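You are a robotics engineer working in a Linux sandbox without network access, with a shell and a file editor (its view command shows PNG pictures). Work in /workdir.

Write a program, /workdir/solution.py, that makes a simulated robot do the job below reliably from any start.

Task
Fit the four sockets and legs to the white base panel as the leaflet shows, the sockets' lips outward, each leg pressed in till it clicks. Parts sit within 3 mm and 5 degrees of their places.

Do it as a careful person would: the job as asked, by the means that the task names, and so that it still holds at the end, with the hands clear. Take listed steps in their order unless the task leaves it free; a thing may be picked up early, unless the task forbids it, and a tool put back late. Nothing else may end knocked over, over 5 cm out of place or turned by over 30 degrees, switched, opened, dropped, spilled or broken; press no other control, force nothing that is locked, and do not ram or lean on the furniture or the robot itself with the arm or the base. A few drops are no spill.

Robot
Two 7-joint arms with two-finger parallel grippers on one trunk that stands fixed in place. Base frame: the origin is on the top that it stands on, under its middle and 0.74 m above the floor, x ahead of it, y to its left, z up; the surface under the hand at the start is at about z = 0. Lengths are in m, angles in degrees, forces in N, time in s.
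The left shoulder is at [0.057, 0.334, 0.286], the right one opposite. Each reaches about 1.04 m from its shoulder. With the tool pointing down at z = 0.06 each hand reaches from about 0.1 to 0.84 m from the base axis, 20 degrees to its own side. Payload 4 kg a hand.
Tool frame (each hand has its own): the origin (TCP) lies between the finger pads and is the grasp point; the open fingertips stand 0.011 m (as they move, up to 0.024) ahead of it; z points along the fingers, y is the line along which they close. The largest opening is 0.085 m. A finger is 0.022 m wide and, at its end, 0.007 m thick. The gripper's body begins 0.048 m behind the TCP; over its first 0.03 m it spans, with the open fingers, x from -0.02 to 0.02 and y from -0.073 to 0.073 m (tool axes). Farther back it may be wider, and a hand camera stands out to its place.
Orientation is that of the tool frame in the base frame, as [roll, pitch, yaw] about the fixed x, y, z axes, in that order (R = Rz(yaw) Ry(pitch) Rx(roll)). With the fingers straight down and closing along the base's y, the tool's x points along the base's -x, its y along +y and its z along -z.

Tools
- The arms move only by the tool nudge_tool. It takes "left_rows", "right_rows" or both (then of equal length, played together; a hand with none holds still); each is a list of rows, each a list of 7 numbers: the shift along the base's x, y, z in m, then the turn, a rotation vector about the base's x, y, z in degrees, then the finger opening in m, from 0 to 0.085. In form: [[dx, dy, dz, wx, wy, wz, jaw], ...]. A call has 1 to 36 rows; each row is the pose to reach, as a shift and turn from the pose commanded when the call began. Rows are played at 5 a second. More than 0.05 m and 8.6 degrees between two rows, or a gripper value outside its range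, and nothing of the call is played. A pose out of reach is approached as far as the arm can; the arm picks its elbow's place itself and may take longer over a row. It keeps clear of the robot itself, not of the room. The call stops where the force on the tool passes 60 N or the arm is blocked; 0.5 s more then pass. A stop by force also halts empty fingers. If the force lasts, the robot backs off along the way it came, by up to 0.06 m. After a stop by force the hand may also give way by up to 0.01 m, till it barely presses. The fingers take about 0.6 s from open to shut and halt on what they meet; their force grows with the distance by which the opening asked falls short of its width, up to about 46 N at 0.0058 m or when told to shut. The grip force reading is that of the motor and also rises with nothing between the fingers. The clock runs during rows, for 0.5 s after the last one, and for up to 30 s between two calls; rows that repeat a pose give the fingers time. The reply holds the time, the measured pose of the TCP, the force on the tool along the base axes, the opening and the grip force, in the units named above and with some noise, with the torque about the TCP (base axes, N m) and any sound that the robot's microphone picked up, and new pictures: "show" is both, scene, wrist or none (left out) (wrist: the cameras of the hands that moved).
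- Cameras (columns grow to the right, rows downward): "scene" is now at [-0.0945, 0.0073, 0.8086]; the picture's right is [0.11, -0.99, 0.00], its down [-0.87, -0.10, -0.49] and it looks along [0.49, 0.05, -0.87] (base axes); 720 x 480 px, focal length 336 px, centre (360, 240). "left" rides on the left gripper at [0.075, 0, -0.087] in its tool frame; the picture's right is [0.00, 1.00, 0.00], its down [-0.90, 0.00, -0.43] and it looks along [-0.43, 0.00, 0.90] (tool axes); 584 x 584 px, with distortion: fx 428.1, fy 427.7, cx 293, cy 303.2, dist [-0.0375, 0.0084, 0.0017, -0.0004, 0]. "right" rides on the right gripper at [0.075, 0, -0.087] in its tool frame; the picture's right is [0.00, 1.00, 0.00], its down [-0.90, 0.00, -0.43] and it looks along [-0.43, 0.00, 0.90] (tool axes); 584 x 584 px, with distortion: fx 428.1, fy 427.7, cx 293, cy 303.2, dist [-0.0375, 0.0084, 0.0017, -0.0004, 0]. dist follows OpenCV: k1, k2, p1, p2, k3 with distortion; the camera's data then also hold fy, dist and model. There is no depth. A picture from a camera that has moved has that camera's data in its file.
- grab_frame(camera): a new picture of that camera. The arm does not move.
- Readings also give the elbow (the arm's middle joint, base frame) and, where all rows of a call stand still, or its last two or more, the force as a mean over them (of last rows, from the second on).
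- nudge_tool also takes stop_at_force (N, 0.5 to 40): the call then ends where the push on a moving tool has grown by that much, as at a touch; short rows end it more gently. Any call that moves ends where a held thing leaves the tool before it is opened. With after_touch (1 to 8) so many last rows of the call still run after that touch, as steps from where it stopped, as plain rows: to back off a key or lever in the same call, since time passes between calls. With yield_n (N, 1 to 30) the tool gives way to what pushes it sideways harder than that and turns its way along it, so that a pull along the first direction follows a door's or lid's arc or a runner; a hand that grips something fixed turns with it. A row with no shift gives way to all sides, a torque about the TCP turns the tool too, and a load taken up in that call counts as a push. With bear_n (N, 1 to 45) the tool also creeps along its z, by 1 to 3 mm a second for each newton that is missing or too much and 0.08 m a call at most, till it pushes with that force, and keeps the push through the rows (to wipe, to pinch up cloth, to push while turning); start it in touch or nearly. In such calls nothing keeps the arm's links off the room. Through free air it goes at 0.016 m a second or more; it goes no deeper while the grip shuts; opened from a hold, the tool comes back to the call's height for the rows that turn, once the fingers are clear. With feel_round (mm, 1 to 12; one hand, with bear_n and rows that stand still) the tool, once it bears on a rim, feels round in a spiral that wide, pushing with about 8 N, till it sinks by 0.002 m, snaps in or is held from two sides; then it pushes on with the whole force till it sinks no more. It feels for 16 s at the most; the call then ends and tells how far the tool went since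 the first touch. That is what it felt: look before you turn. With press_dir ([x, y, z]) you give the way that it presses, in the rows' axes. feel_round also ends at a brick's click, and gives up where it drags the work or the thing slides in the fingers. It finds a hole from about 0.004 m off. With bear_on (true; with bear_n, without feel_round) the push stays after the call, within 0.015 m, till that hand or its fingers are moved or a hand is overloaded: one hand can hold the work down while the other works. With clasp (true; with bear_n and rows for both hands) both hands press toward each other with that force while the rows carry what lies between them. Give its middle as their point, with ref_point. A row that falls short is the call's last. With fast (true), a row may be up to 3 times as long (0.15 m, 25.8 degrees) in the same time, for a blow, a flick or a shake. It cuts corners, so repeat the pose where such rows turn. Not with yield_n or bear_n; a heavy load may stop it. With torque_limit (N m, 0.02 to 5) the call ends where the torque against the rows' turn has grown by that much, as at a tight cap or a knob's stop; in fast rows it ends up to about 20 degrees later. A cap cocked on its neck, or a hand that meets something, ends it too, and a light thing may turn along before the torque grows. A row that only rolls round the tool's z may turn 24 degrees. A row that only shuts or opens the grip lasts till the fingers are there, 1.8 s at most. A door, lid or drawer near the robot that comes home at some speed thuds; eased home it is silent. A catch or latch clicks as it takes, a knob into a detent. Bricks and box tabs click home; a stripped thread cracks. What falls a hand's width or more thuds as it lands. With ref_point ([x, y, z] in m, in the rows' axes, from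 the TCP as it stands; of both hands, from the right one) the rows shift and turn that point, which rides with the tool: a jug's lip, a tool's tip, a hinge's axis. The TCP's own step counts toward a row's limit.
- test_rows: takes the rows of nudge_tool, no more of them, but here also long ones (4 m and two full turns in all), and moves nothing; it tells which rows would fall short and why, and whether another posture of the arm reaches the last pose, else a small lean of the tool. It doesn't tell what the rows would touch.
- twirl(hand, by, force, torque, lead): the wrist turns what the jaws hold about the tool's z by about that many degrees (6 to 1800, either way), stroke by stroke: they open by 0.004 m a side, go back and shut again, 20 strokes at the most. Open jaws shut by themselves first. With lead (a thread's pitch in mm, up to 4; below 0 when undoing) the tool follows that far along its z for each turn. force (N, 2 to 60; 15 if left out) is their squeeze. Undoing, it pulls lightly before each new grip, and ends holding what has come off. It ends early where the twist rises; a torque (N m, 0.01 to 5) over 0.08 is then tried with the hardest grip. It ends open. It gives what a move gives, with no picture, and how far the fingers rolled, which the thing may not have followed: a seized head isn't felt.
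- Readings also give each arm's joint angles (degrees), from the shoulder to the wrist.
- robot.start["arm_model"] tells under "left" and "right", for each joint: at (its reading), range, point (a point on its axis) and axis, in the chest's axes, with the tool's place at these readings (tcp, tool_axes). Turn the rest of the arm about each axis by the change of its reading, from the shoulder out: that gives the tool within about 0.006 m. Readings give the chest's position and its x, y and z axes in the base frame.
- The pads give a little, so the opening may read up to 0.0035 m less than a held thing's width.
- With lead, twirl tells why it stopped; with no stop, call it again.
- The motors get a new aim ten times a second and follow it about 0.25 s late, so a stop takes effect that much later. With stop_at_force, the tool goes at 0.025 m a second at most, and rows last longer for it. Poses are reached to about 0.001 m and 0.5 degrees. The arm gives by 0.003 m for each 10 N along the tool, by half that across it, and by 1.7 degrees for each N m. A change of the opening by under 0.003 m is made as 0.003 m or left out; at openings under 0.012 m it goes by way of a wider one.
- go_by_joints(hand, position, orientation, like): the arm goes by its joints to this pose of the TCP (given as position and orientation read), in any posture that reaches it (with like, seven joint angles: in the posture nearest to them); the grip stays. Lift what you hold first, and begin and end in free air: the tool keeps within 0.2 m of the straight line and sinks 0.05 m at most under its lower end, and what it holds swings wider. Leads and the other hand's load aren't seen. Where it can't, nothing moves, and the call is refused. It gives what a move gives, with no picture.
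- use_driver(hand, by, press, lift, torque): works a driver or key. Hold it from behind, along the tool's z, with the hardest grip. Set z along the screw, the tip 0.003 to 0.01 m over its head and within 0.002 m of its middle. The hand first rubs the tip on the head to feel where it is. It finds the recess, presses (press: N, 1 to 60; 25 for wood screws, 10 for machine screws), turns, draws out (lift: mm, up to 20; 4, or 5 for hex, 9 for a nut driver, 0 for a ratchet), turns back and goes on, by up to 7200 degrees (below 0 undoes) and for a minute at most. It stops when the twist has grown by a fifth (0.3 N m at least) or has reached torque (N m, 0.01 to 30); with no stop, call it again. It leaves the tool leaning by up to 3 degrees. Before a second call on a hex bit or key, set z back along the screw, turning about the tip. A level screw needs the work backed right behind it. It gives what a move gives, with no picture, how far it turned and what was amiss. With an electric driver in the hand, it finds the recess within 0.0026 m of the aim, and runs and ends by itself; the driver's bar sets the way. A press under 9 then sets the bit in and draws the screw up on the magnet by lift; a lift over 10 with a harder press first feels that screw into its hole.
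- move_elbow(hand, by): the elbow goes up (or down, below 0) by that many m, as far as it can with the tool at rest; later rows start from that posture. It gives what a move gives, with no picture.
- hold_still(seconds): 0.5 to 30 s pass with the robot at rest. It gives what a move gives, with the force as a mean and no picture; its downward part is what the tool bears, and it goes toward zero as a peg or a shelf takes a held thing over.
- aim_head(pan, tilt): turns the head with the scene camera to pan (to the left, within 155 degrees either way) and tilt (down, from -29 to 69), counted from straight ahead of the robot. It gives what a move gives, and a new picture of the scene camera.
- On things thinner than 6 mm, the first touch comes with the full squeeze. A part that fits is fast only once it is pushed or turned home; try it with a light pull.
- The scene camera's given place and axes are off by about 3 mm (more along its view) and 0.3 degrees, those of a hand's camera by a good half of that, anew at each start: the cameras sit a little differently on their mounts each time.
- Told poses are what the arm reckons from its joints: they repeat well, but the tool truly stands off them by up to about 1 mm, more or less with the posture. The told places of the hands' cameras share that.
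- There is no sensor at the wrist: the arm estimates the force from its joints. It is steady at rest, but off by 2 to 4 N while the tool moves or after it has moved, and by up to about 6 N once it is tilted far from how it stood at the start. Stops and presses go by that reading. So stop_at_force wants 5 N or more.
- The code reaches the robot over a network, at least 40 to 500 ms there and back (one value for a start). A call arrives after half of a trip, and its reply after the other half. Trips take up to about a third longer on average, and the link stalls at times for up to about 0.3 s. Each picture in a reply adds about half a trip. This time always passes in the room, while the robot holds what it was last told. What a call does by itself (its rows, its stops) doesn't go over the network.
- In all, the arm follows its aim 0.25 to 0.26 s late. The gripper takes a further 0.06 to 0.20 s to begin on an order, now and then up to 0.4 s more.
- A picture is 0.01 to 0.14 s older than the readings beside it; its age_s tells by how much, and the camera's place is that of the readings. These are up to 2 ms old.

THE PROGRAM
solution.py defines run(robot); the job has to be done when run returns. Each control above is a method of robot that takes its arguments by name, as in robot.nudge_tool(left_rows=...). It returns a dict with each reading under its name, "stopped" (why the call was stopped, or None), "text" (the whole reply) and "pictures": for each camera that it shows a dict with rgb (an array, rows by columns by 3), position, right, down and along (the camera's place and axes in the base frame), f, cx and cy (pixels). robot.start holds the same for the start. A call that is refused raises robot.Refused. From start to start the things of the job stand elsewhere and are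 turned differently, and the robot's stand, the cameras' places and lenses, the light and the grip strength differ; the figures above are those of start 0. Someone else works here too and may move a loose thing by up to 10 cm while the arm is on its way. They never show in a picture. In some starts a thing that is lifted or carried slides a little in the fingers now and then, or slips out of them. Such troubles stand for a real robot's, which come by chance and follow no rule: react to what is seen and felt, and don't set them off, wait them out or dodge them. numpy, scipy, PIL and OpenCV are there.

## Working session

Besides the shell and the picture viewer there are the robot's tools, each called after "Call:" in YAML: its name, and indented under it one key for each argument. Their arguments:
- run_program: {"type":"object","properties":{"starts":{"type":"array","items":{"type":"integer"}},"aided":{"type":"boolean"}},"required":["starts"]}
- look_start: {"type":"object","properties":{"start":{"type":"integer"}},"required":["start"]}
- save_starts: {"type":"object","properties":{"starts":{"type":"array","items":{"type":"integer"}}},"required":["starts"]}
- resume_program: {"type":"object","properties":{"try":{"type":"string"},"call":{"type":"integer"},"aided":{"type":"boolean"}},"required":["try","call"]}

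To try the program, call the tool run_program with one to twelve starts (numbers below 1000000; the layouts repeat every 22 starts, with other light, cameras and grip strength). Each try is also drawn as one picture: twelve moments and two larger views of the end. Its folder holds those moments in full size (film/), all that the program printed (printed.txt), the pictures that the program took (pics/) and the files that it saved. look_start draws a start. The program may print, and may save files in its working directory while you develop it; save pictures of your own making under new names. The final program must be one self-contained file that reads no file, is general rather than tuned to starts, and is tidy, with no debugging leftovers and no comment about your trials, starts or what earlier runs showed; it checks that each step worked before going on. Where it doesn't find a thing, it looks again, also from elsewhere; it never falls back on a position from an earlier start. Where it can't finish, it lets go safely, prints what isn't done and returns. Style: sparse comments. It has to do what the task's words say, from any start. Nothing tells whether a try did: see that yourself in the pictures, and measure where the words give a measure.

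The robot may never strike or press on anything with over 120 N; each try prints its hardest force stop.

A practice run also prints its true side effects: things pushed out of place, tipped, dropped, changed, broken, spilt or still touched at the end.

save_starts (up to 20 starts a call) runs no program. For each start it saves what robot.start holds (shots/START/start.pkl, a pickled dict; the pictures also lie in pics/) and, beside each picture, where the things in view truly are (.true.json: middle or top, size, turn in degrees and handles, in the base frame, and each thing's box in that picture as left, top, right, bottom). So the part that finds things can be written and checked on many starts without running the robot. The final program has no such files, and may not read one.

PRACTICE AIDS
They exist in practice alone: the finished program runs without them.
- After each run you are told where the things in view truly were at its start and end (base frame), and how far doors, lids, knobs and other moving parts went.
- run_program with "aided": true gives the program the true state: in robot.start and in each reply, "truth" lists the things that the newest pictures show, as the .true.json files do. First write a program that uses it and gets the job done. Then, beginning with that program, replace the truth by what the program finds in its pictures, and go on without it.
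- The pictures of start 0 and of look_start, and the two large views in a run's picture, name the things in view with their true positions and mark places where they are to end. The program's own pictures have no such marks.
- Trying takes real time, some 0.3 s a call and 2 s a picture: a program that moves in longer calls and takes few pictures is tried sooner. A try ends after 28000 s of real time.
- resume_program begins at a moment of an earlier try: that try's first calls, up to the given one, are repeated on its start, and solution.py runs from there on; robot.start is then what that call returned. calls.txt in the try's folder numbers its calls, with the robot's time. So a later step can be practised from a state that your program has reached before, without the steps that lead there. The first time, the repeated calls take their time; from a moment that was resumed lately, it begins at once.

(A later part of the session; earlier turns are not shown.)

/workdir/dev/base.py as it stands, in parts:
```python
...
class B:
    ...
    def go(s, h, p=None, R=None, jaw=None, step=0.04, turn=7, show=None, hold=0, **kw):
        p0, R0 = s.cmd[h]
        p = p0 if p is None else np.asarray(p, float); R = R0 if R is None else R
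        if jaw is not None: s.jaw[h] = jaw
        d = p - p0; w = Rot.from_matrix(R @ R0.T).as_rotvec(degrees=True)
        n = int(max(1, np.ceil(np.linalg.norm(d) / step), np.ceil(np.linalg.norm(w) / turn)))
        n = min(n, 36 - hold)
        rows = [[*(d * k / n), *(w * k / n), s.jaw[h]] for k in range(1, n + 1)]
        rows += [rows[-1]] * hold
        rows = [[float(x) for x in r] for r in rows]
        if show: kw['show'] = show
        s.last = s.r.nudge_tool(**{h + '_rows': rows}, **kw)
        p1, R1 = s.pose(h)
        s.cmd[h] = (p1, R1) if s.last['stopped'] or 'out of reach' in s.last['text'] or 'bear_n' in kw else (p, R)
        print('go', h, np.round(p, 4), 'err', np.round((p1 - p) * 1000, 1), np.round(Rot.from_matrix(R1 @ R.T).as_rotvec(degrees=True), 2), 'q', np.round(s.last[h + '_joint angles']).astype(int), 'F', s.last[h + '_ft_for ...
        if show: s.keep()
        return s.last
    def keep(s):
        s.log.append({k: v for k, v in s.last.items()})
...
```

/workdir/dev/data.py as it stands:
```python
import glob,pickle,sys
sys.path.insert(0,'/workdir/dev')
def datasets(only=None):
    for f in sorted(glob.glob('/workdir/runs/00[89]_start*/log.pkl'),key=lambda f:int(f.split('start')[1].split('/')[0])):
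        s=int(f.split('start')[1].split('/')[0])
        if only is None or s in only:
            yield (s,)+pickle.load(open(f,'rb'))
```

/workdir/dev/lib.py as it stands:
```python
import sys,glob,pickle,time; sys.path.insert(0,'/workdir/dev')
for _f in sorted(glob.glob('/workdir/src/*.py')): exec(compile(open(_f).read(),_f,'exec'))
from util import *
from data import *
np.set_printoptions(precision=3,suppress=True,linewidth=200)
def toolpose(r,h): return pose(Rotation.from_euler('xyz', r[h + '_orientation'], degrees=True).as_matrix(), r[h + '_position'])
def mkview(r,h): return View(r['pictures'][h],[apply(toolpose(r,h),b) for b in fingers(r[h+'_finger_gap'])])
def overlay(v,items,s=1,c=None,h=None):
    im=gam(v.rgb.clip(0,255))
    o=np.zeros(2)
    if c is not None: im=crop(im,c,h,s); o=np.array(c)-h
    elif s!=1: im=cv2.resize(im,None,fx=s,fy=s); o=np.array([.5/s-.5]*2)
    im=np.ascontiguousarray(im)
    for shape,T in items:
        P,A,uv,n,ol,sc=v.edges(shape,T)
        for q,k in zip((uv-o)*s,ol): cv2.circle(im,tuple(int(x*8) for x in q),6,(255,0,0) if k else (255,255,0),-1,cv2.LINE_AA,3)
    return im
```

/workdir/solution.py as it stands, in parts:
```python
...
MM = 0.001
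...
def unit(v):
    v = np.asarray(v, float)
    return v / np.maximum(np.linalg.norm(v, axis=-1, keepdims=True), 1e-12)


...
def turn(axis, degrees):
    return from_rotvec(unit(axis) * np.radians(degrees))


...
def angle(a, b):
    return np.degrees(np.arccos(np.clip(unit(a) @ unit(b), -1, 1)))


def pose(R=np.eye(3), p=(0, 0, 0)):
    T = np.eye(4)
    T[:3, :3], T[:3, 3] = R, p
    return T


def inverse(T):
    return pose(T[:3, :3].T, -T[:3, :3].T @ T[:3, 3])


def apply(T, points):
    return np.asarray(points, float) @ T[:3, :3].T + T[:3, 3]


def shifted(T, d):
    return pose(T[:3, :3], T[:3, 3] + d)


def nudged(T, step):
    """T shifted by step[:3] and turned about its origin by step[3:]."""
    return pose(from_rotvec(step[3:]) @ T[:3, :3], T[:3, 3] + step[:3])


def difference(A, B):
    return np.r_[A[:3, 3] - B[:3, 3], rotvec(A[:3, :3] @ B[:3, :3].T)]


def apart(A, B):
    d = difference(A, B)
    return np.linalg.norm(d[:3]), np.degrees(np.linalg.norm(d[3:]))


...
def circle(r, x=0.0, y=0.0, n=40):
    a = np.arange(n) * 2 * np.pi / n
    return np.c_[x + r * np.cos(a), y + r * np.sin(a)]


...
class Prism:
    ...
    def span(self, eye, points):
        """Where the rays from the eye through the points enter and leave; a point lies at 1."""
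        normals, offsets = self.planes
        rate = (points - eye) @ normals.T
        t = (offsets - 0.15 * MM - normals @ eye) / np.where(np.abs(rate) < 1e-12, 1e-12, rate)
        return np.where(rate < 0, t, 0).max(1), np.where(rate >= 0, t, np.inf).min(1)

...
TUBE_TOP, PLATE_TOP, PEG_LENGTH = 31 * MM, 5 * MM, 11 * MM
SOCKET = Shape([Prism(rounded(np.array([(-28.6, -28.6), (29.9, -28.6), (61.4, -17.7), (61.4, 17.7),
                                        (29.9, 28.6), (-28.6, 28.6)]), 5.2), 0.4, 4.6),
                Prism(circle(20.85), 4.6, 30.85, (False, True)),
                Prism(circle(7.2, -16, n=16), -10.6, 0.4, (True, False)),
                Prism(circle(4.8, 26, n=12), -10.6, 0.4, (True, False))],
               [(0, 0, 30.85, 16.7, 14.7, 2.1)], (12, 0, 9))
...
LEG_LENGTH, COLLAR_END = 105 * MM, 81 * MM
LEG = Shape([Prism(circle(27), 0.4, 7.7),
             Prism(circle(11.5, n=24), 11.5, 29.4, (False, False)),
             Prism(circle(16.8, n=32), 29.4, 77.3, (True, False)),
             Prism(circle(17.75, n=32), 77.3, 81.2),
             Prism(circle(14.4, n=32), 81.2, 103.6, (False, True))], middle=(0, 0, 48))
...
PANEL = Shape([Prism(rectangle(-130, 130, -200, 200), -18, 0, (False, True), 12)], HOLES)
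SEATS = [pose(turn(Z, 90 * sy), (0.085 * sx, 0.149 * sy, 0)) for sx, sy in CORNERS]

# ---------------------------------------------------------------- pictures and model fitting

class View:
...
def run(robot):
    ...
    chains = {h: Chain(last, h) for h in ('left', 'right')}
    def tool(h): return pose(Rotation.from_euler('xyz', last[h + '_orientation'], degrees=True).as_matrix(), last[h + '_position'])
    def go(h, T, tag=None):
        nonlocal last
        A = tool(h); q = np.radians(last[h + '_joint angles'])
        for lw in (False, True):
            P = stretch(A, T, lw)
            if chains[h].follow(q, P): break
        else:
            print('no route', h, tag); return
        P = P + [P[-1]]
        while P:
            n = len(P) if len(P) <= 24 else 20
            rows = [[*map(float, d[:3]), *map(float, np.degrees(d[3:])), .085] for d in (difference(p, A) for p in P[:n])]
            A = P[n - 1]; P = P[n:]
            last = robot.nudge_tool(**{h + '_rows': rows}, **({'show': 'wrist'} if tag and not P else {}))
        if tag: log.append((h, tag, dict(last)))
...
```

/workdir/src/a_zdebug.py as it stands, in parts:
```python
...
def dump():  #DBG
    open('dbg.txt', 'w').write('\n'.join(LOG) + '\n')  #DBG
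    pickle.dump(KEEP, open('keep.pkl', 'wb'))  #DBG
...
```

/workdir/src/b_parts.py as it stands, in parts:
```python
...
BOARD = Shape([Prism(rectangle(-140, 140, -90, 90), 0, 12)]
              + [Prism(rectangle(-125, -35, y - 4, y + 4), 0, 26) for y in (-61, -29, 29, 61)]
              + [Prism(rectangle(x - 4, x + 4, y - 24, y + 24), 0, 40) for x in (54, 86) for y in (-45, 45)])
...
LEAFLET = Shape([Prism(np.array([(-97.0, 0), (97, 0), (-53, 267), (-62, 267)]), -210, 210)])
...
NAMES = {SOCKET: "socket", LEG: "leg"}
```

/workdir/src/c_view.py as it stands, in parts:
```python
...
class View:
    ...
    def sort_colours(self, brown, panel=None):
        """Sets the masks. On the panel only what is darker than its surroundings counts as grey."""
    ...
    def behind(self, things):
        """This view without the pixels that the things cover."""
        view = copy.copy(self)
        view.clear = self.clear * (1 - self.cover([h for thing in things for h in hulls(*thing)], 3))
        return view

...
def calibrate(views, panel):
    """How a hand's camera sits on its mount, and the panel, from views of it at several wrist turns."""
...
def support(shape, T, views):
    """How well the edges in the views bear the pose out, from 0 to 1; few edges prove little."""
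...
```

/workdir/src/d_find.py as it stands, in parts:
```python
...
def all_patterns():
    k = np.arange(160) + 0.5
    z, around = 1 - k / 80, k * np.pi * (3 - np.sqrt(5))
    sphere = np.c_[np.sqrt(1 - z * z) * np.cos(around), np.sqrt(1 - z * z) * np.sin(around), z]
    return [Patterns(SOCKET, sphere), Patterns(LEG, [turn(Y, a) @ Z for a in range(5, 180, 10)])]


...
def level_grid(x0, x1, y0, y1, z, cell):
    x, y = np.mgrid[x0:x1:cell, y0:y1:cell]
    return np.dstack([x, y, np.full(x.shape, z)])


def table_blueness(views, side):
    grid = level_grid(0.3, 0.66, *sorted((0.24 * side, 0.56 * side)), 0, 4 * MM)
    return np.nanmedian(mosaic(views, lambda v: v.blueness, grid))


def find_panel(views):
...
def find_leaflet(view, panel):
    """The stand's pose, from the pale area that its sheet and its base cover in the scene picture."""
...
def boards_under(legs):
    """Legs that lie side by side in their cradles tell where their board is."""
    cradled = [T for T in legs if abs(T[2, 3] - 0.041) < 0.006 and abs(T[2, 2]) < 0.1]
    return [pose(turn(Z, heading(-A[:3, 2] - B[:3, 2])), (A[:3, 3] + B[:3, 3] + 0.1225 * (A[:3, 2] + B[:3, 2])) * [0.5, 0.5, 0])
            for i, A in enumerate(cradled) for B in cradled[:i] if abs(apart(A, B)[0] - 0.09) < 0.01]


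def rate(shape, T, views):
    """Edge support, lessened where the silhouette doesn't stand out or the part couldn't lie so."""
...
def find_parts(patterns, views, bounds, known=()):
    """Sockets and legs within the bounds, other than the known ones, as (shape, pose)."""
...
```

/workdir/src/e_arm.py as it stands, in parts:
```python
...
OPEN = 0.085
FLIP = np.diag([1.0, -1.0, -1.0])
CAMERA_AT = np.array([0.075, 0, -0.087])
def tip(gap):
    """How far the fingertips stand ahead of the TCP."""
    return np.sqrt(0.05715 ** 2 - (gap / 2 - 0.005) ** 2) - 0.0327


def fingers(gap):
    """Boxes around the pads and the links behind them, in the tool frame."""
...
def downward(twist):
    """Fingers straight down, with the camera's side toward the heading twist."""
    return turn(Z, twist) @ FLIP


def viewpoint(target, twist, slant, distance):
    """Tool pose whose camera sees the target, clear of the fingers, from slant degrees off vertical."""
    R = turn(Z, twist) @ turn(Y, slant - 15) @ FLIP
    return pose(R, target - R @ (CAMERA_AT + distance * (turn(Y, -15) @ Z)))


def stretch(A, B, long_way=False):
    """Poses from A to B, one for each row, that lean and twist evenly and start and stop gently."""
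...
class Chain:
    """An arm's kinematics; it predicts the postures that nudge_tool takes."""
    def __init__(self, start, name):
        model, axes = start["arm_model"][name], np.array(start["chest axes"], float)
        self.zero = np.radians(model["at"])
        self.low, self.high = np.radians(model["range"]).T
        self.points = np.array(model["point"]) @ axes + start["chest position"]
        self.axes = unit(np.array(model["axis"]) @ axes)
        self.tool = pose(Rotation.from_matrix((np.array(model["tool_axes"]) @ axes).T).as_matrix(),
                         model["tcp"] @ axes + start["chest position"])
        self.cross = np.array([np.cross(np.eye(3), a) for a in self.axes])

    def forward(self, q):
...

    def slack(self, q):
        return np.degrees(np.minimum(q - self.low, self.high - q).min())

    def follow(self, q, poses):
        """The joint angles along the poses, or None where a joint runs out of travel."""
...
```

```bash
cd /workdir; cat > src/f_hand.py <<'E'


def cloud(bodies, spacing=0.008):
    """Points on the edges and faces of convex bodies."""
    k = np.linspace(0, 1, 13)[:, None, None, None]
    points = np.vstack([(b[:, None] * k + b * (1 - k)).reshape(-1, 3) for b in bodies])
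    return np.vstack(list(bodies) + [points[np.unique(np.round(points / spacing), axis=0, return_index=True)[1]]])


def box(x0, x1, half_width, z0, z1):
    return np.array([(x, y, z) for x in (x0, x1) for y in (-half_width, half_width) for z in (z0, z1)])


# The gripper's body, the two camera housings and the wrist, in the tool frame.
HAND = np.vstack([cloud([box(-0.02, 0.02, 0.073, -0.078, -0.048), box(0.03, 0.102, 0.018, -0.12, -0.076),
                         box(-0.062, -0.03, 0.025, -0.112, -0.073), box(0, 0.087, 0.048, -0.178, -0.133)], 0.014)]
                 + [np.c_[circle(0.047, n=16), np.full(16, z)] for z in np.arange(-0.36, -0.06, 0.02)])


class Terrain:
    """The height of what stands on the table."""
    CELL, REACHES = 3 * MM, (0, 1, 2, 4, 6, 9)

    def __init__(self, things):
        grid = level_grid(0, 0.96, -0.75, 0.75, 0, self.CELL)
        height = np.zeros(grid.shape[:2], np.float32)
        for shape, T in things:
            for prism in shape.prisms:
                corners = apply(T, prism.corners)
                (i0, i1), (j0, j1) = self.cells(np.array([corners.min(0), corners.max(0)]))
                patch = np.s_[i0:i1 + 1, j0:j1 + 1]
                near, far = prism.span(apply(inverse(T), corners.mean(0) * [1, 1, 0] + 20 * Z),
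                                       apply(inverse(T), grid[patch].reshape(-1, 3)))
                top = np.where(near < far, 20 * (1 - near), 0).reshape(height[patch].shape)
                height[patch] = np.maximum(height[patch], top)
        self.heights = [cv2.dilate(height, cv2.getStructuringElement(cv2.MORPH_ELLIPSE, (2 * r + 1,) * 2))
                        for r in self.REACHES]

    def cells(self, points):
        return np.clip(np.round((points[:, :2] + [0, 0.75]) / self.CELL).astype(int), 0, (319, 499)).T

    def clearance(self, points):
        """About how near the points come to anything; below 0 they are inside it."""
        points = points[points[:, 2] < 0.31]
        if len(points) == 0:
            return 0.03
        i, j = self.cells(points)
        return min(max((points[:, 2] - height[i, j]).min(), r * self.CELL if r else -1)
                   for r, height in zip(self.REACHES, self.heights))


class Trouble(Exception):
    """A step didn't work."""


class Arm:
    def __init__(self, robot, name, side):
        self.robot, self.name, self.side = robot, name, side
        self.chain = Chain(robot.start, name)
        self.mount, self.brown, self.panel, self.held = np.eye(4), None, None, None
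        self.jaw, self.offsets = OPEN, []
        self.read(robot.start)
        self.aim, self.strained = self.pose, False

    def read(self, reply):
        """Takes in a reply. Poses are reckoned as the camera's place is."""
        self.reply = reply
        R = Rotation.from_euler("xyz", reply[self.name + "_orientation"], degrees=True).as_matrix()
        position = np.array(reply[self.name + "_position"])
        picture = reply.get("pictures", {}).get(self.name)
        if picture is not None:
            self.offsets.append(picture["position"] - R @ CAMERA_AT - position)
        self.pose = pose(R, position + (np.mean(self.offsets, 0) if picture is None else self.offsets[-1]))
        self.joints = np.radians(reply[self.name + "_joint angles"])
        self.gap = reply[self.name + "_finger_gap"]
        self.force = np.array(reply[self.name + "_ft_force"])

    def play(self, poses, jaw=None, look=False, **options):
        """Plays the poses as rows. Tells whether a touch that was asked for ended them."""
        self.jaw = self.jaw if jaw is None else float(np.clip(jaw, 0, OPEN))
        poses = list(poses)
        while poses:
            steps = [difference(T, self.aim) for T in poses[:36]]
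            n = next((i for i, d in enumerate(steps) if np.linalg.norm(d[3:]) > 2.4), len(steps))
            rows = [[*d[:3].tolist(), *np.degrees(d[3:]).tolist(), self.jaw] for d in steps[:n]]
            self.aim, poses = poses[n - 1], poses[n:]
            show = {"show": "wrist"} if look and not poses else {}
            self.read(self.robot.nudge_tool(**{self.name + "_rows": rows}, **show, **options))
            stopped, (shift, tilt) = self.reply["stopped"], apart(self.pose, self.aim)
            dbg('  %s t%.1f n%d' % (self.name[0], self.reply['clock'], n), self.pose[:3, 3], 'off', difference(self.pose, self.aim) * np.r_[[1e3] * 3, [57.3] * 3], 'F', self.force, 'gap', self.gap, options or '', stopped or '', [l for l in self.reply['text'].splitlines() if not l.startswith(('left_', 'right_', 'clock', 'chest', 'head', 'left joints', 'right joints'))] or '')  #DBG
            loose = stopped or self.strained or shift > 2 * MM or tilt > 1
            self.aim = nudged(self.aim, difference(self.pose, self.aim) * (1 if loose else 0.3))
            fell_short = not options and not self.strained and (shift > 0.015 or tilt > 6)
            self.strained = bool(options or stopped)
            if self.held and self.gap < self.held.width - 0.005:
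                self.held = None
                raise Trouble("the part left the fingers")
            if stopped and options:
                return True
            if stopped or fell_short:
                raise Trouble("the %s arm stopped: %s" % (self.name, stopped or "out of reach"))
        return False

    def move(self, goal, **options):
        return self.play(stretch(self.aim, goal) + [goal], **options)

    def grip(self, jaw):
        self.play([self.aim] * 4, jaw)

    def creep(self, goal, step, force):
        """Goes straight to the goal in short steps, till a touch."""
        path = difference(goal, self.aim)
        n = int(np.linalg.norm(path[:3]) / step) + 1
        return self.play([nudged(self.aim, path * (i + 1) / n) for i in range(n)], stop_at_force=force)

    def view(self):
        if self.name not in self.reply.get("pictures", {}):
            self.play([self.aim], look=True)
        view = View(self.reply["pictures"][self.name], [apply(self.pose, b) for b in fingers(self.gap)])
        view.T = view.told @ self.mount
        if self.brown is not None:
            view.sort_colours(self.brown, self.panel)
        KEEP.append((self.name, len(LOG), {k: v for k, v in self.reply.items() if k != 'truth'}, self.mount, self.brown, self.panel, self.held and (NAMES[self.held.shape], self.held.grip)))  #DBG
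        dbg('  view #%d' % (len(KEEP) - 1))  #DBG
        return view

    def body(self, gap, held=None):
        """Points on the hand and what it holds, in the tool frame."""
        points = [HAND, cloud(fingers(gap), 0.005)]
        return np.vstack(points + ([apply(held.grip, held.shape.corners)] if held else []))

    def route(self, joints, A, B, terrain, body):
        """Poses from A to B that the joints allow and that keep the body clear, and the joints at the end."""
        need = min(0.017, *(terrain.clearance(apply(T, body)) - 0.002 for T in (A, B)))
        top = max(A[2, 3], B[2, 3])
        if apart(A, B)[0] > 0.15:
            top = max(top, *(T[2, 3] + 0.085 - apply(T, body)[:, 2].min() for T in (A, B)))
        for rise in (0, 0.04, 0.09, 0.16):
            stops = [A] + [shifted(T, Z * (top + rise - T[2, 3])) for T in (A, B)] + [B]
            for long_way in (False, True):
                legs = [stretch(stops[i], stops[i + 1], long_way and i == 1) for i in range(3)
                        if i == 1 or apart(stops[i], stops[i + 1])[0] > 0.002]
                poses = sum(legs, [])[:-1] + [B]
                if all(terrain.clearance(apply(T, body)) >= need for T in poses):
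                    postures = self.chain.follow(joints, poses)
                    if postures and all(terrain.clearance(self.chain.forearm(q)) > 0.01 for q in postures[::3]):
                        return poses, postures[-1]
        return None, None
E
python3 - <<'E'
a=open('/workdir/src/e_arm.py').read()
a=a.replace('''    def slack(self, q):''','''    def forearm(self, q):
        """Points under the forearm, from the elbow to the wrist."""
        points = self.forward(q)[1]
        line = np.linspace(points[3], points[5], 8)
        return (line[:, None] + np.r_[np.c_[circle(0.05, n=6), np.full(6, -0.03)], [-0.055 * Z]]).reshape(-1, 3)

    def slack(self, q):''')
open('/workdir/src/e_arm.py','w').write(a.rstrip('\n')+'\n')
E
cat > src/g_job.py <<'E'


# ---------------------------------------------------------------- the job

WIDTH = {SOCKET: 0.041, LEG: 0.0528}
LEG_HOME = pose(FLIP, Z * (TUBE_TOP + COLLAR_END))
SEAT_NAMES = ("near left", "far left", "near right", "far right")


class Part:
    def __init__(self, shape, T, seat=None):
        self.shape, self.T, self.seat, self.width = shape, T, seat, WIDTH[shape]
        self.grip, self.home = None, False

    def middle(self):
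        return apply(self.T, self.shape.middle)


def socket_grasps(T):
    """Tool poses that take a socket by its tube, each with a cost."""
    for spin in range(-180, 180, 15):
        for lean in (0, -15, 15, -30, 30):
            R = turn(Z, spin) @ turn(Y, lean) @ FLIP
            end = 0.012 + 0.008 * abs(np.sin(np.radians(lean)))
            G = T @ pose(R, end * Z - R @ Z * tip(WIDTH[SOCKET]))
            yield abs(spin) / 180 + abs(lean) / 20 + max(angle(G[:3, 2], -Z) - 20, 0) / 15, G


def leg_grasps(T):
    """Tool poses that take a leg by the rim of its foot, each with a cost."""
    axis = T[:3, 2]
    down = unit(np.cross(axis, np.cross(axis, Z + 0.01 * X)))
    for roll in (0, -15, 15, -30, 30):
        for slant in (60, 70, 77, 84, 90):
            z = np.cos(np.radians(slant)) * axis + np.sin(np.radians(slant)) * turn(axis, roll) @ down
            x = unit((axis @ z) * z - axis)
            yield abs(roll) / 15 + abs(slant - 69) / 12, pose(np.c_[x, np.cross(z, x), z], apply(T, 0.004 * Z))


def backed(T, distance):
    return shifted(T, -distance * T[:3, 2])


def crowding(clearance, wanted):
    return max(1 - clearance / wanted, 0) * 3


class Job:
    def __init__(self, robot):
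        self.arms = [Arm(robot, "left", 1), Arm(robot, "right", -1)]
        self.patterns, self.parts, self.boards = all_patterns(), [], []
        scene = View(robot.start["pictures"]["scene"])
        scene.sort_colours(np.mean([table_blueness([scene], side) for side in (1, -1)]))
        self.panel = find_panel([scene])
        self.leaflet = find_leaflet(scene, self.panel)
        self.middle = self.panel[0, 3]

    def terrain(self, without=None):
        return Terrain([(PANEL, self.panel), (LEAFLET, self.leaflet)] + [(BOARD, T) for T in self.boards]
                       + [(p.shape, p.T) for p in self.parts if p is not without])

    def things(self, without=None):
        return [(p.shape, p.T) for p in self.parts if p is not without]

    def parked(self, arm):
        return pose(downward(0), (self.middle - 0.04, 0.47 * arm.side, 0.32))

    def go(self, arm, goal, **options):
        body, terrain = arm.body(arm.gap, arm.held), self.terrain()
        poses, _ = arm.route(arm.joints, arm.aim, goal, terrain, body)
        if poses is None:
            raise Trouble("the %s arm has no way there" % arm.name)
        arm.play(poses + [goal], **options)

    def look(self, arm, target, twist, slant, distance):
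        self.go(arm, viewpoint(np.array(target), twist, slant, distance), look=True)
        return arm.view()

    def use(self, arm):
        """Gets the other arm out of the way."""
        for other in self.arms:
            if other is not arm and apart(other.aim, self.parked(other))[0] > 0.02:
                self.go(other, self.parked(other))

    def overview(self, arm):
        s = arm.side
        return [self.look(arm, (self.middle + 0.01, y * s, 0), twist * s, slant, 0.5)
                for y, twist, slant in ((0.2, -90, 15), (0.3, 0, 0), (0.38, 90, 15))]

    def set_up(self):
        for arm in self.arms[::-1]:
            self.use(arm)
            end = apply(self.panel, (0, 0.15 * arm.side, 0))
            views = [self.look(arm, end, -90 * arm.side, 15, 0.27)] + self.overview(arm)
            views.append(self.look(arm, end, 90 * arm.side, 15, 0.27))
            arm.brown = table_blueness(views[1:4], arm.side)
            for view in views:
                view.sort_colours(arm.brown)
            arm.mount, arm.panel = calibrate(views, fit(PANEL, self.panel, views, (15, 10, 6, 4), LYING))
            self.panel = arm.panel
            dbg('mount', mm(arm.mount), 'panel', mm(arm.panel), 'support', [round(support(PANEL, arm.panel, [v]), 2) for v in views])  #DBG
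            for view in views:
                view.sort_colours(arm.brown, arm.panel)
            self.take_stock(arm, views[1:4])
        self.boards = boards_under([p.T for p in self.parts if p.shape is LEG])

    def take_stock(self, arm, views):
        views = [v.behind([(LEAFLET, self.leaflet)]) for v in views]
        self.parts = [p for p in self.parts if p.seat is not None or p.middle()[1] * arm.side < 0]
        bounds = (self.middle - 0.24, self.middle + 0.24, *sorted((-0.02 * arm.side, 0.6 * arm.side)))
        for shape, T in find_parts(self.patterns, views, bounds, self.things()):
            self.parts.append(Part(shape, T))
            dbg('found', NAMES[shape], mm(T))  #DBG

    def survey(self, arm):
        self.use(arm)
        self.take_stock(arm, self.overview(arm))

    def track_panel(self, arm, view):
        held = [(arm.held.shape, arm.pose @ arm.held.grip)] if arm.held else []
        view = view.behind(self.things() + held)
        T = fit(PANEL, arm.panel, [view], (6, 4, 2.5, 1.5, 1), LYING)
        rating = support(PANEL, T, [view])
        dbg('panel moved', mm(inverse(arm.panel) @ T), 'support %.2f' % rating)  #DBG
        if rating < CONVINCING[PANEL]:
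            raise Trouble("the panel isn't where it was")
        self.panel = arm.panel = T

    def places(self, arm, shape, grip, seat):
        """Tool poses that put a part, gripped so, in its place, each with a cost."""
        if shape is SOCKET:
            return [(0, arm.panel @ SEATS[seat] @ inverse(grip))]
        tools = [arm.panel @ SEATS[seat] @ LEG_HOME @ pose(turn(Z, a)) @ inverse(grip) for a in range(0, 360, 12)]
        return sorted(((angle(T[:3, 2] * [1, 1, 0], [0.15, -arm.side, 0]) / 60, T) for T in tools), key=lambda c: c[0])[:14]

    def plan_place(self, arm, joints, start, part, seat, terrain):
        """The best pose to put the held part in place from the start: (cost, pose), or None."""
        empty, body = arm.body(part.width + 0.02), arm.body(part.width, part)
        options = []
        for cost, T in self.places(arm, part.shape, part.grip, seat):
            clearance = terrain.clearance(apply(T, empty))
            if clearance > 0.003:
                options.append((cost + crowding(clearance, 0.012), T))
        for cost, T in sorted(options, key=lambda c: c[0])[:8]:
            above = shifted(T, Z * 0.06)
            _, there = arm.route(joints, start, above, terrain, body)
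            if there is not None and arm.chain.follow(there, stretch(above, shifted(T, -Z * 0.01))):
                return cost, T
        return None

    def plan_grasp(self, arm, part, seat):
        everything, others = self.terrain(), self.terrain(part)
        hand, options = arm.body(part.width + 0.022), []
        for cost, G in (socket_grasps if part.shape is SOCKET else leg_grasps)(part.T):
            clearance = min(others.clearance(apply(backed(G, d), hand)) for d in (0, 0.015, 0.04))
            if clearance > -0.002:
                options.append((cost + crowding(clearance, 0.008), G))
        for cost, G in sorted(options, key=lambda c: c[0])[:40]:
            hover, lifted = backed(G, 0.09), shifted(G, Z * 0.06)
            _, joints = arm.route(arm.joints, arm.aim, hover, everything, arm.body(OPEN))
            postures = joints is not None and arm.chain.follow(joints, stretch(hover, G) + stretch(G, lifted))
            part.grip = inverse(G) @ part.T
            if postures and self.plan_place(arm, postures[-1], lifted, part, seat, others):
                dbg('grasp cost %.2f' % cost, 'grip', mm(part.grip), 'tilt %.0f' % angle(G[:3, 2], -Z))  #DBG
                return G
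        raise Trouble("no grasp of the %s fits" % NAMES[part.shape])

    def check_lying(self, arm, part):
        """Refines the part's pose from the picture at hand."""
        view = arm.view()
        T = fit(part.shape, part.T, [view], (5, 3, 2, 1.5, 1), (0.003,) * 3 + (0.05,) * 3)
        rating = rate(part.shape, T, [view])
        dbg('lying', NAMES[part.shape], 'moved', difference(T, part.T) * np.r_[[1e3] * 3, [57.3] * 3], 'rating %.2f' % rating)  #DBG
        if rating < 0.6 * CONVINCING[part.shape]:
            raise Trouble("the %s isn't where it was" % NAMES[part.shape])
        part.T = T

    def check_held(self, arm):
        """Finds how the part sits in the fingers now."""
        part, view = arm.held, arm.view()
        tried = []
        for pivot in (0, -8, 8):
            T = fit(part.shape, arm.pose @ pose(turn(Y, pivot)) @ part.grip, [view], (4, 3, 2, 1.2, 0.8, 0.6))
            tried.append((support(part.shape, T, [view]), T))
        rating, T = max(tried, key=lambda t: t[0])
        dbg('held', NAMES[part.shape], 'slid', difference(inverse(arm.pose) @ T, part.grip) * np.r_[[1e3] * 3, [57.3] * 3], 'ratings', [round(t[0], 2) for t in tried])  #DBG
        if rating < 0.15:
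            raise Trouble("can't make out the %s in the fingers" % NAMES[part.shape])
        part.grip = inverse(arm.pose) @ T
        return view

    def pick(self, arm, part, seat):
        self.plan_grasp(arm, part, seat)
        self.go(arm, backed(part.T @ inverse(part.grip), 0.09), jaw=OPEN, look=True)
        self.check_lying(arm, part)
        arm.move(backed(part.T @ inverse(part.grip), 0.04), jaw=part.width + 0.022, look=True)
        self.check_lying(arm, part)
        if arm.creep(part.T @ inverse(part.grip), 0.005, 10):
            arm.move(backed(arm.aim, 0.05))
            raise Trouble("the fingers met something on their way to the %s" % NAMES[part.shape])
        arm.grip(part.width - 0.009)
        if abs(arm.gap - part.width) > 0.0025:
            raise Trouble("the fingers didn't get the %s" % NAMES[part.shape])
        arm.held = part
        self.parts.remove(part)
        arm.move(shifted(arm.aim, Z * 0.06), look=True)
        self.check_held(arm)

    def bring(self, arm, seat):
        """Carries the held part to just above its place; returns the pose that the part is to take."""
        part = arm.held
        plan = self.plan_place(arm, arm.joints, arm.aim, part, seat, self.terrain())
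        if plan is None:
            raise Trouble("can't bring the %s to its place as it is held" % NAMES[part.shape])
        tool = plan[1]
        place = inverse(arm.panel) @ tool @ part.grip
        aside = unit(tool[:3, 0] * [1, 1, 0]) * -0.06
        self.go(arm, shifted(tool, aside + Z * (0.05 if part.shape is SOCKET else 0.065)), look=True)
        self.track_panel(arm, self.check_held(arm))
        return arm.panel @ place

    def release(self, arm, T, seat):
        part, arm.held = arm.held, None
        arm.grip(part.width + 0.02)
        part.T, part.seat = T, seat
        self.parts.append(part)

    def fit_socket(self, arm, part, seat):
        self.pick(arm, part, seat)
        place = self.bring(arm, seat)
        self.go(arm, shifted(place, Z * (PEG_LENGTH + 0.005)) @ inverse(part.grip), look=True)
        self.check_held(arm)
        arm.move(shifted(place, Z * (PEG_LENGTH + 0.003)) @ inverse(part.grip))
        arm.creep(shifted(place, -Z * 0.004) @ inverse(part.grip), 0.0015, 12)
        height = (arm.pose @ part.grip)[2, 3] - place[2, 3]
        dbg('socket height %.1f' % (height * 1000))  #DBG
        if height > 0.003:
            raise Trouble("the socket's pegs didn't go in")
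        self.release(arm, place, seat)
        arm.move(backed(arm.aim, 0.08), jaw=OPEN, look=True)
        self.check_lying(arm, part)
        self.track_panel(arm, arm.view())
        dbg('seated', mm(inverse(arm.panel @ SEATS[seat]) @ part.T), quiet=False)  #DBG
        part.home = True

    def fit_leg(self, arm, part, seat):
        self.pick(arm, part, seat)
        place = self.bring(arm, seat)
        depth = LEG_LENGTH - COLLAR_END
        self.go(arm, shifted(place, Z * (depth + 0.012)) @ inverse(part.grip), look=True)
        self.check_held(arm)
        arm.move(shifted(place, Z * (depth + 0.004)) @ inverse(part.grip))
        arm.creep(shifted(place, -Z * 0.002) @ inverse(part.grip), 0.0015, 10)
        height = (arm.pose @ part.grip)[2, 3] - place[2, 3]
        dbg('leg height %.1f' % (height * 1000), quiet=False)  #DBG
        if height > 0.015:
            raise Trouble("the leg didn't go in")
        arm.creep(shifted(arm.aim, -Z * (height + 0.008)), 0.001, 35)
        dbg('leg height %.1f' % (((arm.pose @ part.grip)[2, 3] - place[2, 3]) * 1000), arm.force, quiet=False)  #DBG
        self.release(arm, place, seat)
        arm.move(backed(arm.aim, 0.05), jaw=OPEN, look=True)
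        arm.view()  #DBG
        part.home = True

    def next_step(self):
        """The part, seat and arm for the next step: all the sockets first, then the legs."""
        for shape in (SOCKET, LEG):
            free = [i for i in range(4) if not any(p.shape is shape and p.seat == i for p in self.parts)]
            loose = [p for p in self.parts if p.shape is shape and p.seat is None]
            if free:
                if not loose:
                    return None
                distance = lambda pair: np.linalg.norm(pair[0].middle() - (self.panel @ SEATS[pair[1]])[:3, 3])
                part, seat = min(((p, i) for p in loose for i in free), key=distance)
                return self.arms[part.middle()[1] < 0], part, seat
        return None

    def work(self):
        self.set_up()
        for _ in range(8):
            step = self.next_step()
            if step is None:
                break
            arm, part, seat = step
            dbg('== step', arm.name, NAMES[part.shape], part.middle(), seat)  #DBG
            self.use(arm)
            (self.fit_socket if part.shape is SOCKET else self.fit_leg)(arm, part, seat)
        for arm in self.arms:
            self.go(arm, self.parked(arm))


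def run(robot):
    try:
        Job(robot).work()
    except Trouble as trouble:
        print("Not done:", trouble)
    finally:  #DBG
        dump()  #DBG
E
cat > dev/build.sh <<'E'
#!/bin/sh
# build.sh [final]: concatenates src into solution.py; "final" drops the #DBG lines
cd /workdir
if [ "$1" = final ]; then cat src/*.py | grep -v '#DBG' > solution.py; else cat src/*.py > solution.py; fi
python3 -m py_compile solution.py && wc -l solution.py
E
chmod +x dev/build.sh; dev/build.sh; rm -rf __pycache__
```

```text
1144 solution.py
```

Call:
run_program:
  starts: [0]

```text
start 0: the program crashed; ended at 57 s after 13 calls; force stops 0; side effects: none; picture: runs/010_start0/film.png
truly, at the start (base frame, m): cabinet base panel middle [0.465, 0.0, 0.009], turned 90.0 degrees; leg socket middle [0.46, -0.445, 0.034], turned 35.0 degrees; leg socket middle [0.346, -0.291, 0.021], turned 19.0 degrees; leg socket middle [0.422, 0.269, 0.035], turned -128.0 degrees; leg socket middle [0.364, 0.43, 0.03], turned -111.0 degrees; plinth leg middle [0.579, -0.383, 0.041], turned 103.0 degrees; plinth leg middle [0.558, -0.296, 0.041], turned 103.0 degrees; plinth leg middle [0.55, 0.295, 0.041], turned 90.0 degrees; plinth leg middle [0.55, 0.385, 0.041], turned 90.0 degrees; leg parts board middle [0.5, -0.356, 0.02], turned 103.0 degrees; leg parts board middle [0.48, 0.34, 0.02], turned 90.0 degrees; leg leaflet middle [0.172, 0.011, 0.133], turned 92.0 degrees
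truly, at the end (base frame, m): cabinet base panel middle [0.465, 0.0, 0.009], turned 90.0 degrees; leg socket middle [0.46, -0.445, 0.034], turned 35.0 degrees; leg socket middle [0.346, -0.291, 0.021], turned 19.0 degrees; leg socket middle [0.422, 0.269, 0.035], turned -128.0 degrees; leg socket middle [0.364, 0.43, 0.03], turned -111.0 degrees; plinth leg middle [0.579, -0.383, 0.041], turned 103.0 degrees; plinth leg middle [0.558, -0.296, 0.041], turned 103.0 degrees; plinth leg middle [0.55, 0.295, 0.041], turned 90.0 degrees; plinth leg middle [0.55, 0.385, 0.041], turned 90.0 degrees; leg parts board middle [0.48, 0.34, 0.02], turned 90.0 degrees; leg leaflet middle [0.172, 0.011, 0.133], turned 92.0 degrees; leg parts board middle [0.5, -0.356, 0.02], turned 103.0 degrees
Traceback (most recent call last):
  File "solution.py", line 1140, in run
    Job(robot).work()
    ~~~~~~~~~~~~~~~^^
  File "solution.py", line 1127, in work
    step = self.next_step()
  File "solution.py", line 1121, in next_step
    return self.arms[part.middle()[1] < 0], part, seat
           ~~~~~~~~~^^^^^^^^^^^^^^^^^^^^^^
TypeError: list indices must be integers or slices, not numpy.bool
```

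```bash
cd /workdir; sed -i 's/self.arms\[part.middle()\[1\] < 0\]/self.arms[int(part.middle()[1] < 0)]/' src/g_job.py; dev/build.sh; wc -l src/*; cat runs/010_start0/dbg.txt | cut -c1-250
```

```text
1144 solution.py
  183 src/a_geom.py
   11 src/a_zdebug.py
   35 src/b_parts.py
  165 src/c_view.py
  204 src/d_find.py
  100 src/e_arm.py
  148 src/f_hand.py
  298 src/g_job.py
 1144 total
  l t5.1 n17 [0.437 0.417 0.347] off [-0.094  0.282  0.1   -0.064  0.077 -0.048] F [ 1.9 -0.2 -1.9] gap 0.0851   
  l t7.8 n10 [0.427 0.47  0.32 ] off [ 0.15  0.   -0.3  -0.    0.1   0.2 ] F [0.5 0.4 0.1] gap 0.0851   
  r t12.1 n18 [ 0.467 -0.154  0.192] off [-0.272  0.726  0.    -0.     0.1    0.2  ] F [-1.   0.3  1.4] gap 0.0851   
  view #0
  r t15.0 n10 [ 0.477 -0.145  0.396] off [ 0.429  0.69  -0.363 -0.     0.1    0.1  ] F [-1.3  1.   0. ] gap 0.0851   
  view #1
  r t19.1 n16 [ 0.426 -0.3    0.397] off [-0.469 -0.013  0.313 -0.    -0.1   -0.1  ] F [0.1 0.4 0.3] gap 0.0851   
  view #2
  r t23.1 n16 [ 0.477 -0.434  0.396] off [ 0.037  0.109 -0.163 -0.     0.1    0.2  ] F [-0.3  1.5  0.1] gap 0.0851   
  view #3
  r t27.4 n17 [ 0.467 -0.145  0.192] off [ 0.105 -0.465 -0.231 -0.1    0.1    0.2  ] F [-0.7  0.6  0.6] gap 0.0851   
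  view #4
mount [ 0.5 -0.2 -4. ] mm [-0.1  0.  -0. ] deg panel [464.7  -1.5  17. ] mm [ 0.   0.  -0.1] deg support [np.float64(0.69), np.float64(0.67), np.float64(0.61), np.float64(0.65), np.float64(0.7)]
seed [ 0.451 -0.448] blob 0.76 rating 0.48 socket
seed [ 0.339 -0.296] blob 0.74 rating 0.52 socket
seed [ 0.555 -0.296] blob 0.48 rating 0.32 leg
seed [ 0.575 -0.388] blob 0.49 rating 0.31 leg
seed [ 0.703 -0.6  ] blob 0.48 rating 0.23 socket
seed [ 0.679 -0.592] blob 0.34 rating 0.00 socket
found socket [ 444.4 -452.5   24.8] mm [12.9  2.9 35.1] deg
found socket [ 330.3 -297.5   11.4] mm [-5.2 -0.3 19.6] deg
found leg [ 607.9 -284.2   39.7] mm [  9.2 -88.8  11.5] deg
found leg [ 628.5 -371.4   39.8] mm [ 20.3 -86.8   0.1] deg
  r t37.2 n19 [ 0.426 -0.47   0.32 ] off [-0.055  0.022  0.444  0.     0.1   -0.2  ] F [-1.1  1.3 -0.3] gap 0.0851   
  l t41.8 n19 [0.464 0.154 0.191] off [-0.588  0.062  0.394  0.     0.1   -0.1  ] F [ 1.6  0.7 -0.3] gap 0.0851   
  view #5
  l t44.6 n10 [0.477 0.146 0.396] off [ 0.05   0.21  -0.363 -0.     0.     0.   ] F [1.6 0.7 0.5] gap 0.0851   
  view #6
  l t48.7 n16 [0.426 0.3   0.396] off [-0.15 -0.2  -0.2  -0.   -0.   -0.  ] F [ 0.2  1.4 -0.8] gap 0.0851   
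  view #7
  l t52.7 n16 [0.477 0.434 0.396] off [ 0.278 -0.062  0.069 -0.1    0.2    0.1  ] F [ 1.8 -2.1 -0.7] gap 0.0851   
  view #8
  l t57.0 n17 [0.465 0.143 0.191] off [-0.067 -0.349  0.064  0.1    0.    -0.   ] F [ 0.8  1.  -0.3] gap 0.0851   
  view #9
mount [-0.6 -0.9 -0.1] mm [-0.   0.2  0. ] deg panel [465.   -0.5  17.7] mm [-0.1 -0.  -0. ] deg support [np.float64(0.61), np.float64(0.63), np.float64(0.52), np.float64(0.62), np.float64(0.68)]
seed [0.423 0.268] blob 0.77 rating 0.48 socket
seed [0.371 0.432] blob 0.74 rating 0.43 socket
seed [0.547 0.384] blob 0.47 rating 0.31 leg
seed [0.551 0.292] blob 0.47 rating 0.30 leg
found socket [432.1 280.1  24. ] mm [  -0.6    0.3 -128.4] deg
found socket [372.7 439.5  15.8] mm [  -0.9  -30.  -105.5] deg
found leg [602.1 382.9  39.6] mm [-12.7 -88.8  12.5] deg
found leg [602.  292.8  40. ] mm [ -1.2 -89.4   0.7] deg
```

Call:
run_program:
  starts: [0]

```text
start 0: the program ran to its end; ended at 96 s after 26 calls; force stops 0; side effects: none; picture: runs/011_start0/film.png
truly, at the start (base frame, m): cabinet base panel middle [0.465, 0.0, 0.009], turned 90.0 degrees; leg socket middle [0.46, -0.445, 0.034], turned 35.0 degrees; leg socket middle [0.346, -0.291, 0.021], turned 19.0 degrees; leg socket middle [0.422, 0.269, 0.035], turned -128.0 degrees; leg socket middle [0.364, 0.43, 0.03], turned -111.0 degrees; plinth leg middle [0.579, -0.383, 0.041], turned 103.0 degrees; plinth leg middle [0.558, -0.296, 0.041], turned 103.0 degrees; plinth leg middle [0.55, 0.295, 0.041], turned 90.0 degrees; plinth leg middle [0.55, 0.385, 0.041], turned 90.0 degrees; leg parts board middle [0.5, -0.356, 0.02], turned 103.0 degrees; leg parts board middle [0.48, 0.34, 0.02], turned 90.0 degrees;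 leg leaflet middle [0.172, 0.011, 0.133], turned 92.0 degrees
truly, at the end (base frame, m): cabinet base panel middle [0.465, 0.0, 0.009], turned 90.0 degrees; leg socket middle [0.46, -0.445, 0.034], turned 35.0 degrees; leg socket middle [0.346, -0.291, 0.021], turned 19.0 degrees; leg socket middle [0.38, 0.166, 0.028], turned 90.0 degrees; leg socket middle [0.364, 0.43, 0.03], turned -111.0 degrees; plinth leg middle [0.579, -0.383, 0.041], turned 103.0 degrees; plinth leg middle [0.558, -0.296, 0.041], turned 103.0 degrees; plinth leg middle [0.55, 0.295, 0.041], turned 90.0 degrees; plinth leg middle [0.55, 0.385, 0.041], turned 90.0 degrees; leg parts board middle [0.48, 0.34, 0.02], turned 90.0 degrees; leg leaflet middle [0.172, 0.011, 0.133], turned 92.0 degrees; leg parts board middle [0.5, -0.356, 0.02], turned 103.0 degrees
seated [ 0.7 -0.2  1.5] mm [ 0.1 -0.2  0.1] deg
Not done: the left arm has no way there
```

```bash
cd /workdir; sed -n '40,200p' runs/011_start0/dbg.txt | cut -c1-330
```

```text
found socket [432.  280.4  24.4] mm [  -0.5    0.3 -128.4] deg
found socket [372.8 439.6  16.2] mm [  -0.9  -30.1 -105.5] deg
found leg [602. 383.  40.] mm [  2.1 -89.5  -2.3] deg
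found leg [602.  293.   39.8] mm [-19.4 -87.8  19.4] deg
== step left socket [0.425 0.271 0.033] 0
grasp cost 0.00 grip [ 0.   0.  34.3] mm [180.   0.   0.] deg tilt 0
  l t66.3 n18 [0.445 0.23  0.19 ] off [-0.263  0.497 -0.519  0.027  0.074 -0.095] F [ 0.4 -0.6  1.3] gap 0.0851   
  l t70.0 n15 [0.433 0.28  0.149] off [-0.063 -0.488  0.232 -0.057  0.057 -0.087] F [1.4 0.5 0.5] gap 0.0851   
  view #10
lying socket moved [-0.224  0.246  1.869 -0.15  -0.316  0.058] rating 0.64
  l t71.8 n4 [0.432 0.28  0.101] off [-0.449 -0.363  0.257 -0.218 -0.019 -0.143] F [ 0.3 -0.3 -0.1] gap 0.0631   
  view #11
lying socket moved [ 0.364  0.034 -0.47  -0.076 -0.347 -0.223] rating 0.61
  l t74.5 n9 [0.432 0.28  0.06 ] off [-0.222 -0.239  0.131 -0.094 -0.093  0.08 ] F [0.1 0.6 0.6] gap 0.0631 {'stop_at_force': 10}  
  l t76.4 n4 [0.432 0.281 0.06 ] off [-0.055 -0.067  0.092 -0.066 -0.065  0.056] F [-0.1  0.5  0.8] gap 0.041   
  l t78.1 n4 [0.432 0.281 0.121] off [ 0.145 -0.074  0.689  0.    -0.    -0.   ] F [-0.8  0.3 -1.8] gap 0.041   
  view #12
held socket slid [-0.054 -0.052  0.482 -0.348  0.072  0.014] ratings [np.float64(0.55), np.float64(0.55), np.float64(0.55)]
  l t83.1 n20 [0.384 0.102 0.13 ] off [ 0.031 -0.074 -0.733  0.067 -0.106  0.021] F [ 0.6  1.6 -0.4] gap 0.041   
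  l t85.0 n6 [0.381 0.089 0.102] off [ 0.461  0.044  0.227  0.098 -0.032 -0.061] F [1.3 1.4 0.5] gap 0.041   
  view #13
held socket slid [-0.282  0.115  0.008  0.07   0.365  0.062] ratings [np.float64(0.49), np.float64(0.49), np.float64(0.49)]
panel moved [0.7 0.3 0. ] mm [ 0. -0.  0.] deg support 0.51
  l t87.4 n7 [0.381 0.15  0.068] off [ 0.238  0.923 -0.419 -0.037 -0.062 -0.137] F [ 1.  -0.4 -0.9] gap 0.041   
  view #14
held socket slid [-0.009 -0.078  0.094  0.066 -0.195 -0.11 ] ratings [np.float64(0.53), np.float64(0.53), np.float64(0.53)]
  l t88.9 n3 [0.381 0.149 0.067] off [ 0.398 -0.153  0.424 -0.232  0.005 -0.027] F [ 0.6  0.6 -1.1] gap 0.041   
  l t92.4 n13 [0.381 0.15  0.053] off [0.098 0.147 5.224 0.068 0.205 0.072] F [1.3 1.5 0.2] gap 0.041 {'stop_at_force': 12} stopped in row 13 (left hand): the force on the tool changed by as much as was asked; the commanded pose now lies on the row's line, as far along as the tool got ["stopped in row 13 (left hand): the force o
socket height 1.2
  l t94.5 n4 [0.381 0.15  0.053] off [ 0.  0.  0. -0. -0.  0.] F [ 1.5  0.7 -0.3] gap 0.0612   
  l t96.2 n5 [0.381 0.15  0.134] off [-0.157  0.268  0.299 -0.1   -0.2   -0.099] F [-0.2 -0.2 -1.2] gap 0.0851   
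  view #15
lying socket moved [-0.206  0.646  1.531  0.246  0.079  0.083] rating 0.61
  view #16
panel moved [-0.3  0.   0. ] mm [ 0. -0.  0.] deg support 0.29
seated [ 0.7 -0.2  1.5] mm [ 0.1 -0.2  0.1] deg
== step right socket [ 0.341 -0.293  0.02 ] 2
```

```bash
cd /workdir; cat > /tmp/a.py <<'E'
exec(open('/workdir/dev/lib.py').read())
K=pickle.load(open('runs/011_start0/keep.pkl','rb'))
st=pickle.load(open('shots/0/start.pkl','rb'))
ch=Chain(st,'left')
print(np.degrees(ch.low),np.degrees(ch.high))
for k in K[5:]: print(k[2]['left_joint angles'],k[2]['left_elbow'])
r=K[-1][2]; A=toolpose(r,'left'); q=np.radians(r['left_joint angles'])
B=pose(downward(0),(.425,.47,.32))
P=stretch(A,shifted(A,Z*(.32-A[2,3])))+stretch(shifted(A,Z*(.32-A[2,3])),B)
for T in P:
    o=ch.follow(q,[T])
    if o is None: print('fail at',T[:3,3]); break
    q=o[0]; print(np.degrees(q).round(),T[:3,3])
E
python3 /tmp/a.py
```

```text
[-175. -126. -175.    2. -175. -117. -175.] [175. 126. 175. 145. 175. 117. 175.]
[-7.8, 32.9, -48.1, 96.9, 27.5, 62.5, 41.1] [0.2811, 0.368, 0.6419]
[-5.2, 27.0, -52.0, 64.9, 21.1, 97.2, 49.3] [0.2449, 0.355, 0.6629]
[-28.9, -3.4, -31.6, 94.8, -1.1, 73.1, -2.8] [0.0321, 0.322, 0.7062]
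[-28.5, 17.4, -20.9, 70.8, 6.1, 92.9, -81.3] [0.1661, 0.394, 0.688]
[5.3, 28.3, -28.2, 96.1, 15.1, 59.5, -128.4] [0.256, 0.3178, 0.6579]
[-40.3, 53.1, -84.5, 111.3, 55.9, 73.5, 64.6] [0.3071, 0.554, 0.5431]
[-38.8, 57.0, -79.8, 115.4, 62.4, 68.1, 60.3] [0.326, 0.5579, 0.52]
[-39.9, 55.3, -82.2, 114.4, 60.2, 69.9, 61.7] [0.3159, 0.5579, 0.53]
[-7.6, 74.1, -95.6, 110.4, 72.9, 89.4, 166.5] [0.458, 0.3951, 0.4071]
[-17.0, 77.5, -94.2, 118.6, 76.9, 87.0, 168.3] [0.448, 0.462, 0.383]
[-17.7, 70.9, -100.6, 114.5, 68.2, 90.9, 171.3] [0.4329, 0.4629, 0.429]
[-17.7, 70.9, -100.6, 114.5, 68.2, 90.9, 171.3] [0.4329, 0.4629, 0.429]
[ -18.   70. -102.  113.   67.   92.  172.] [0.381 0.151 0.147]
fail at [0.381 0.151 0.187]
```

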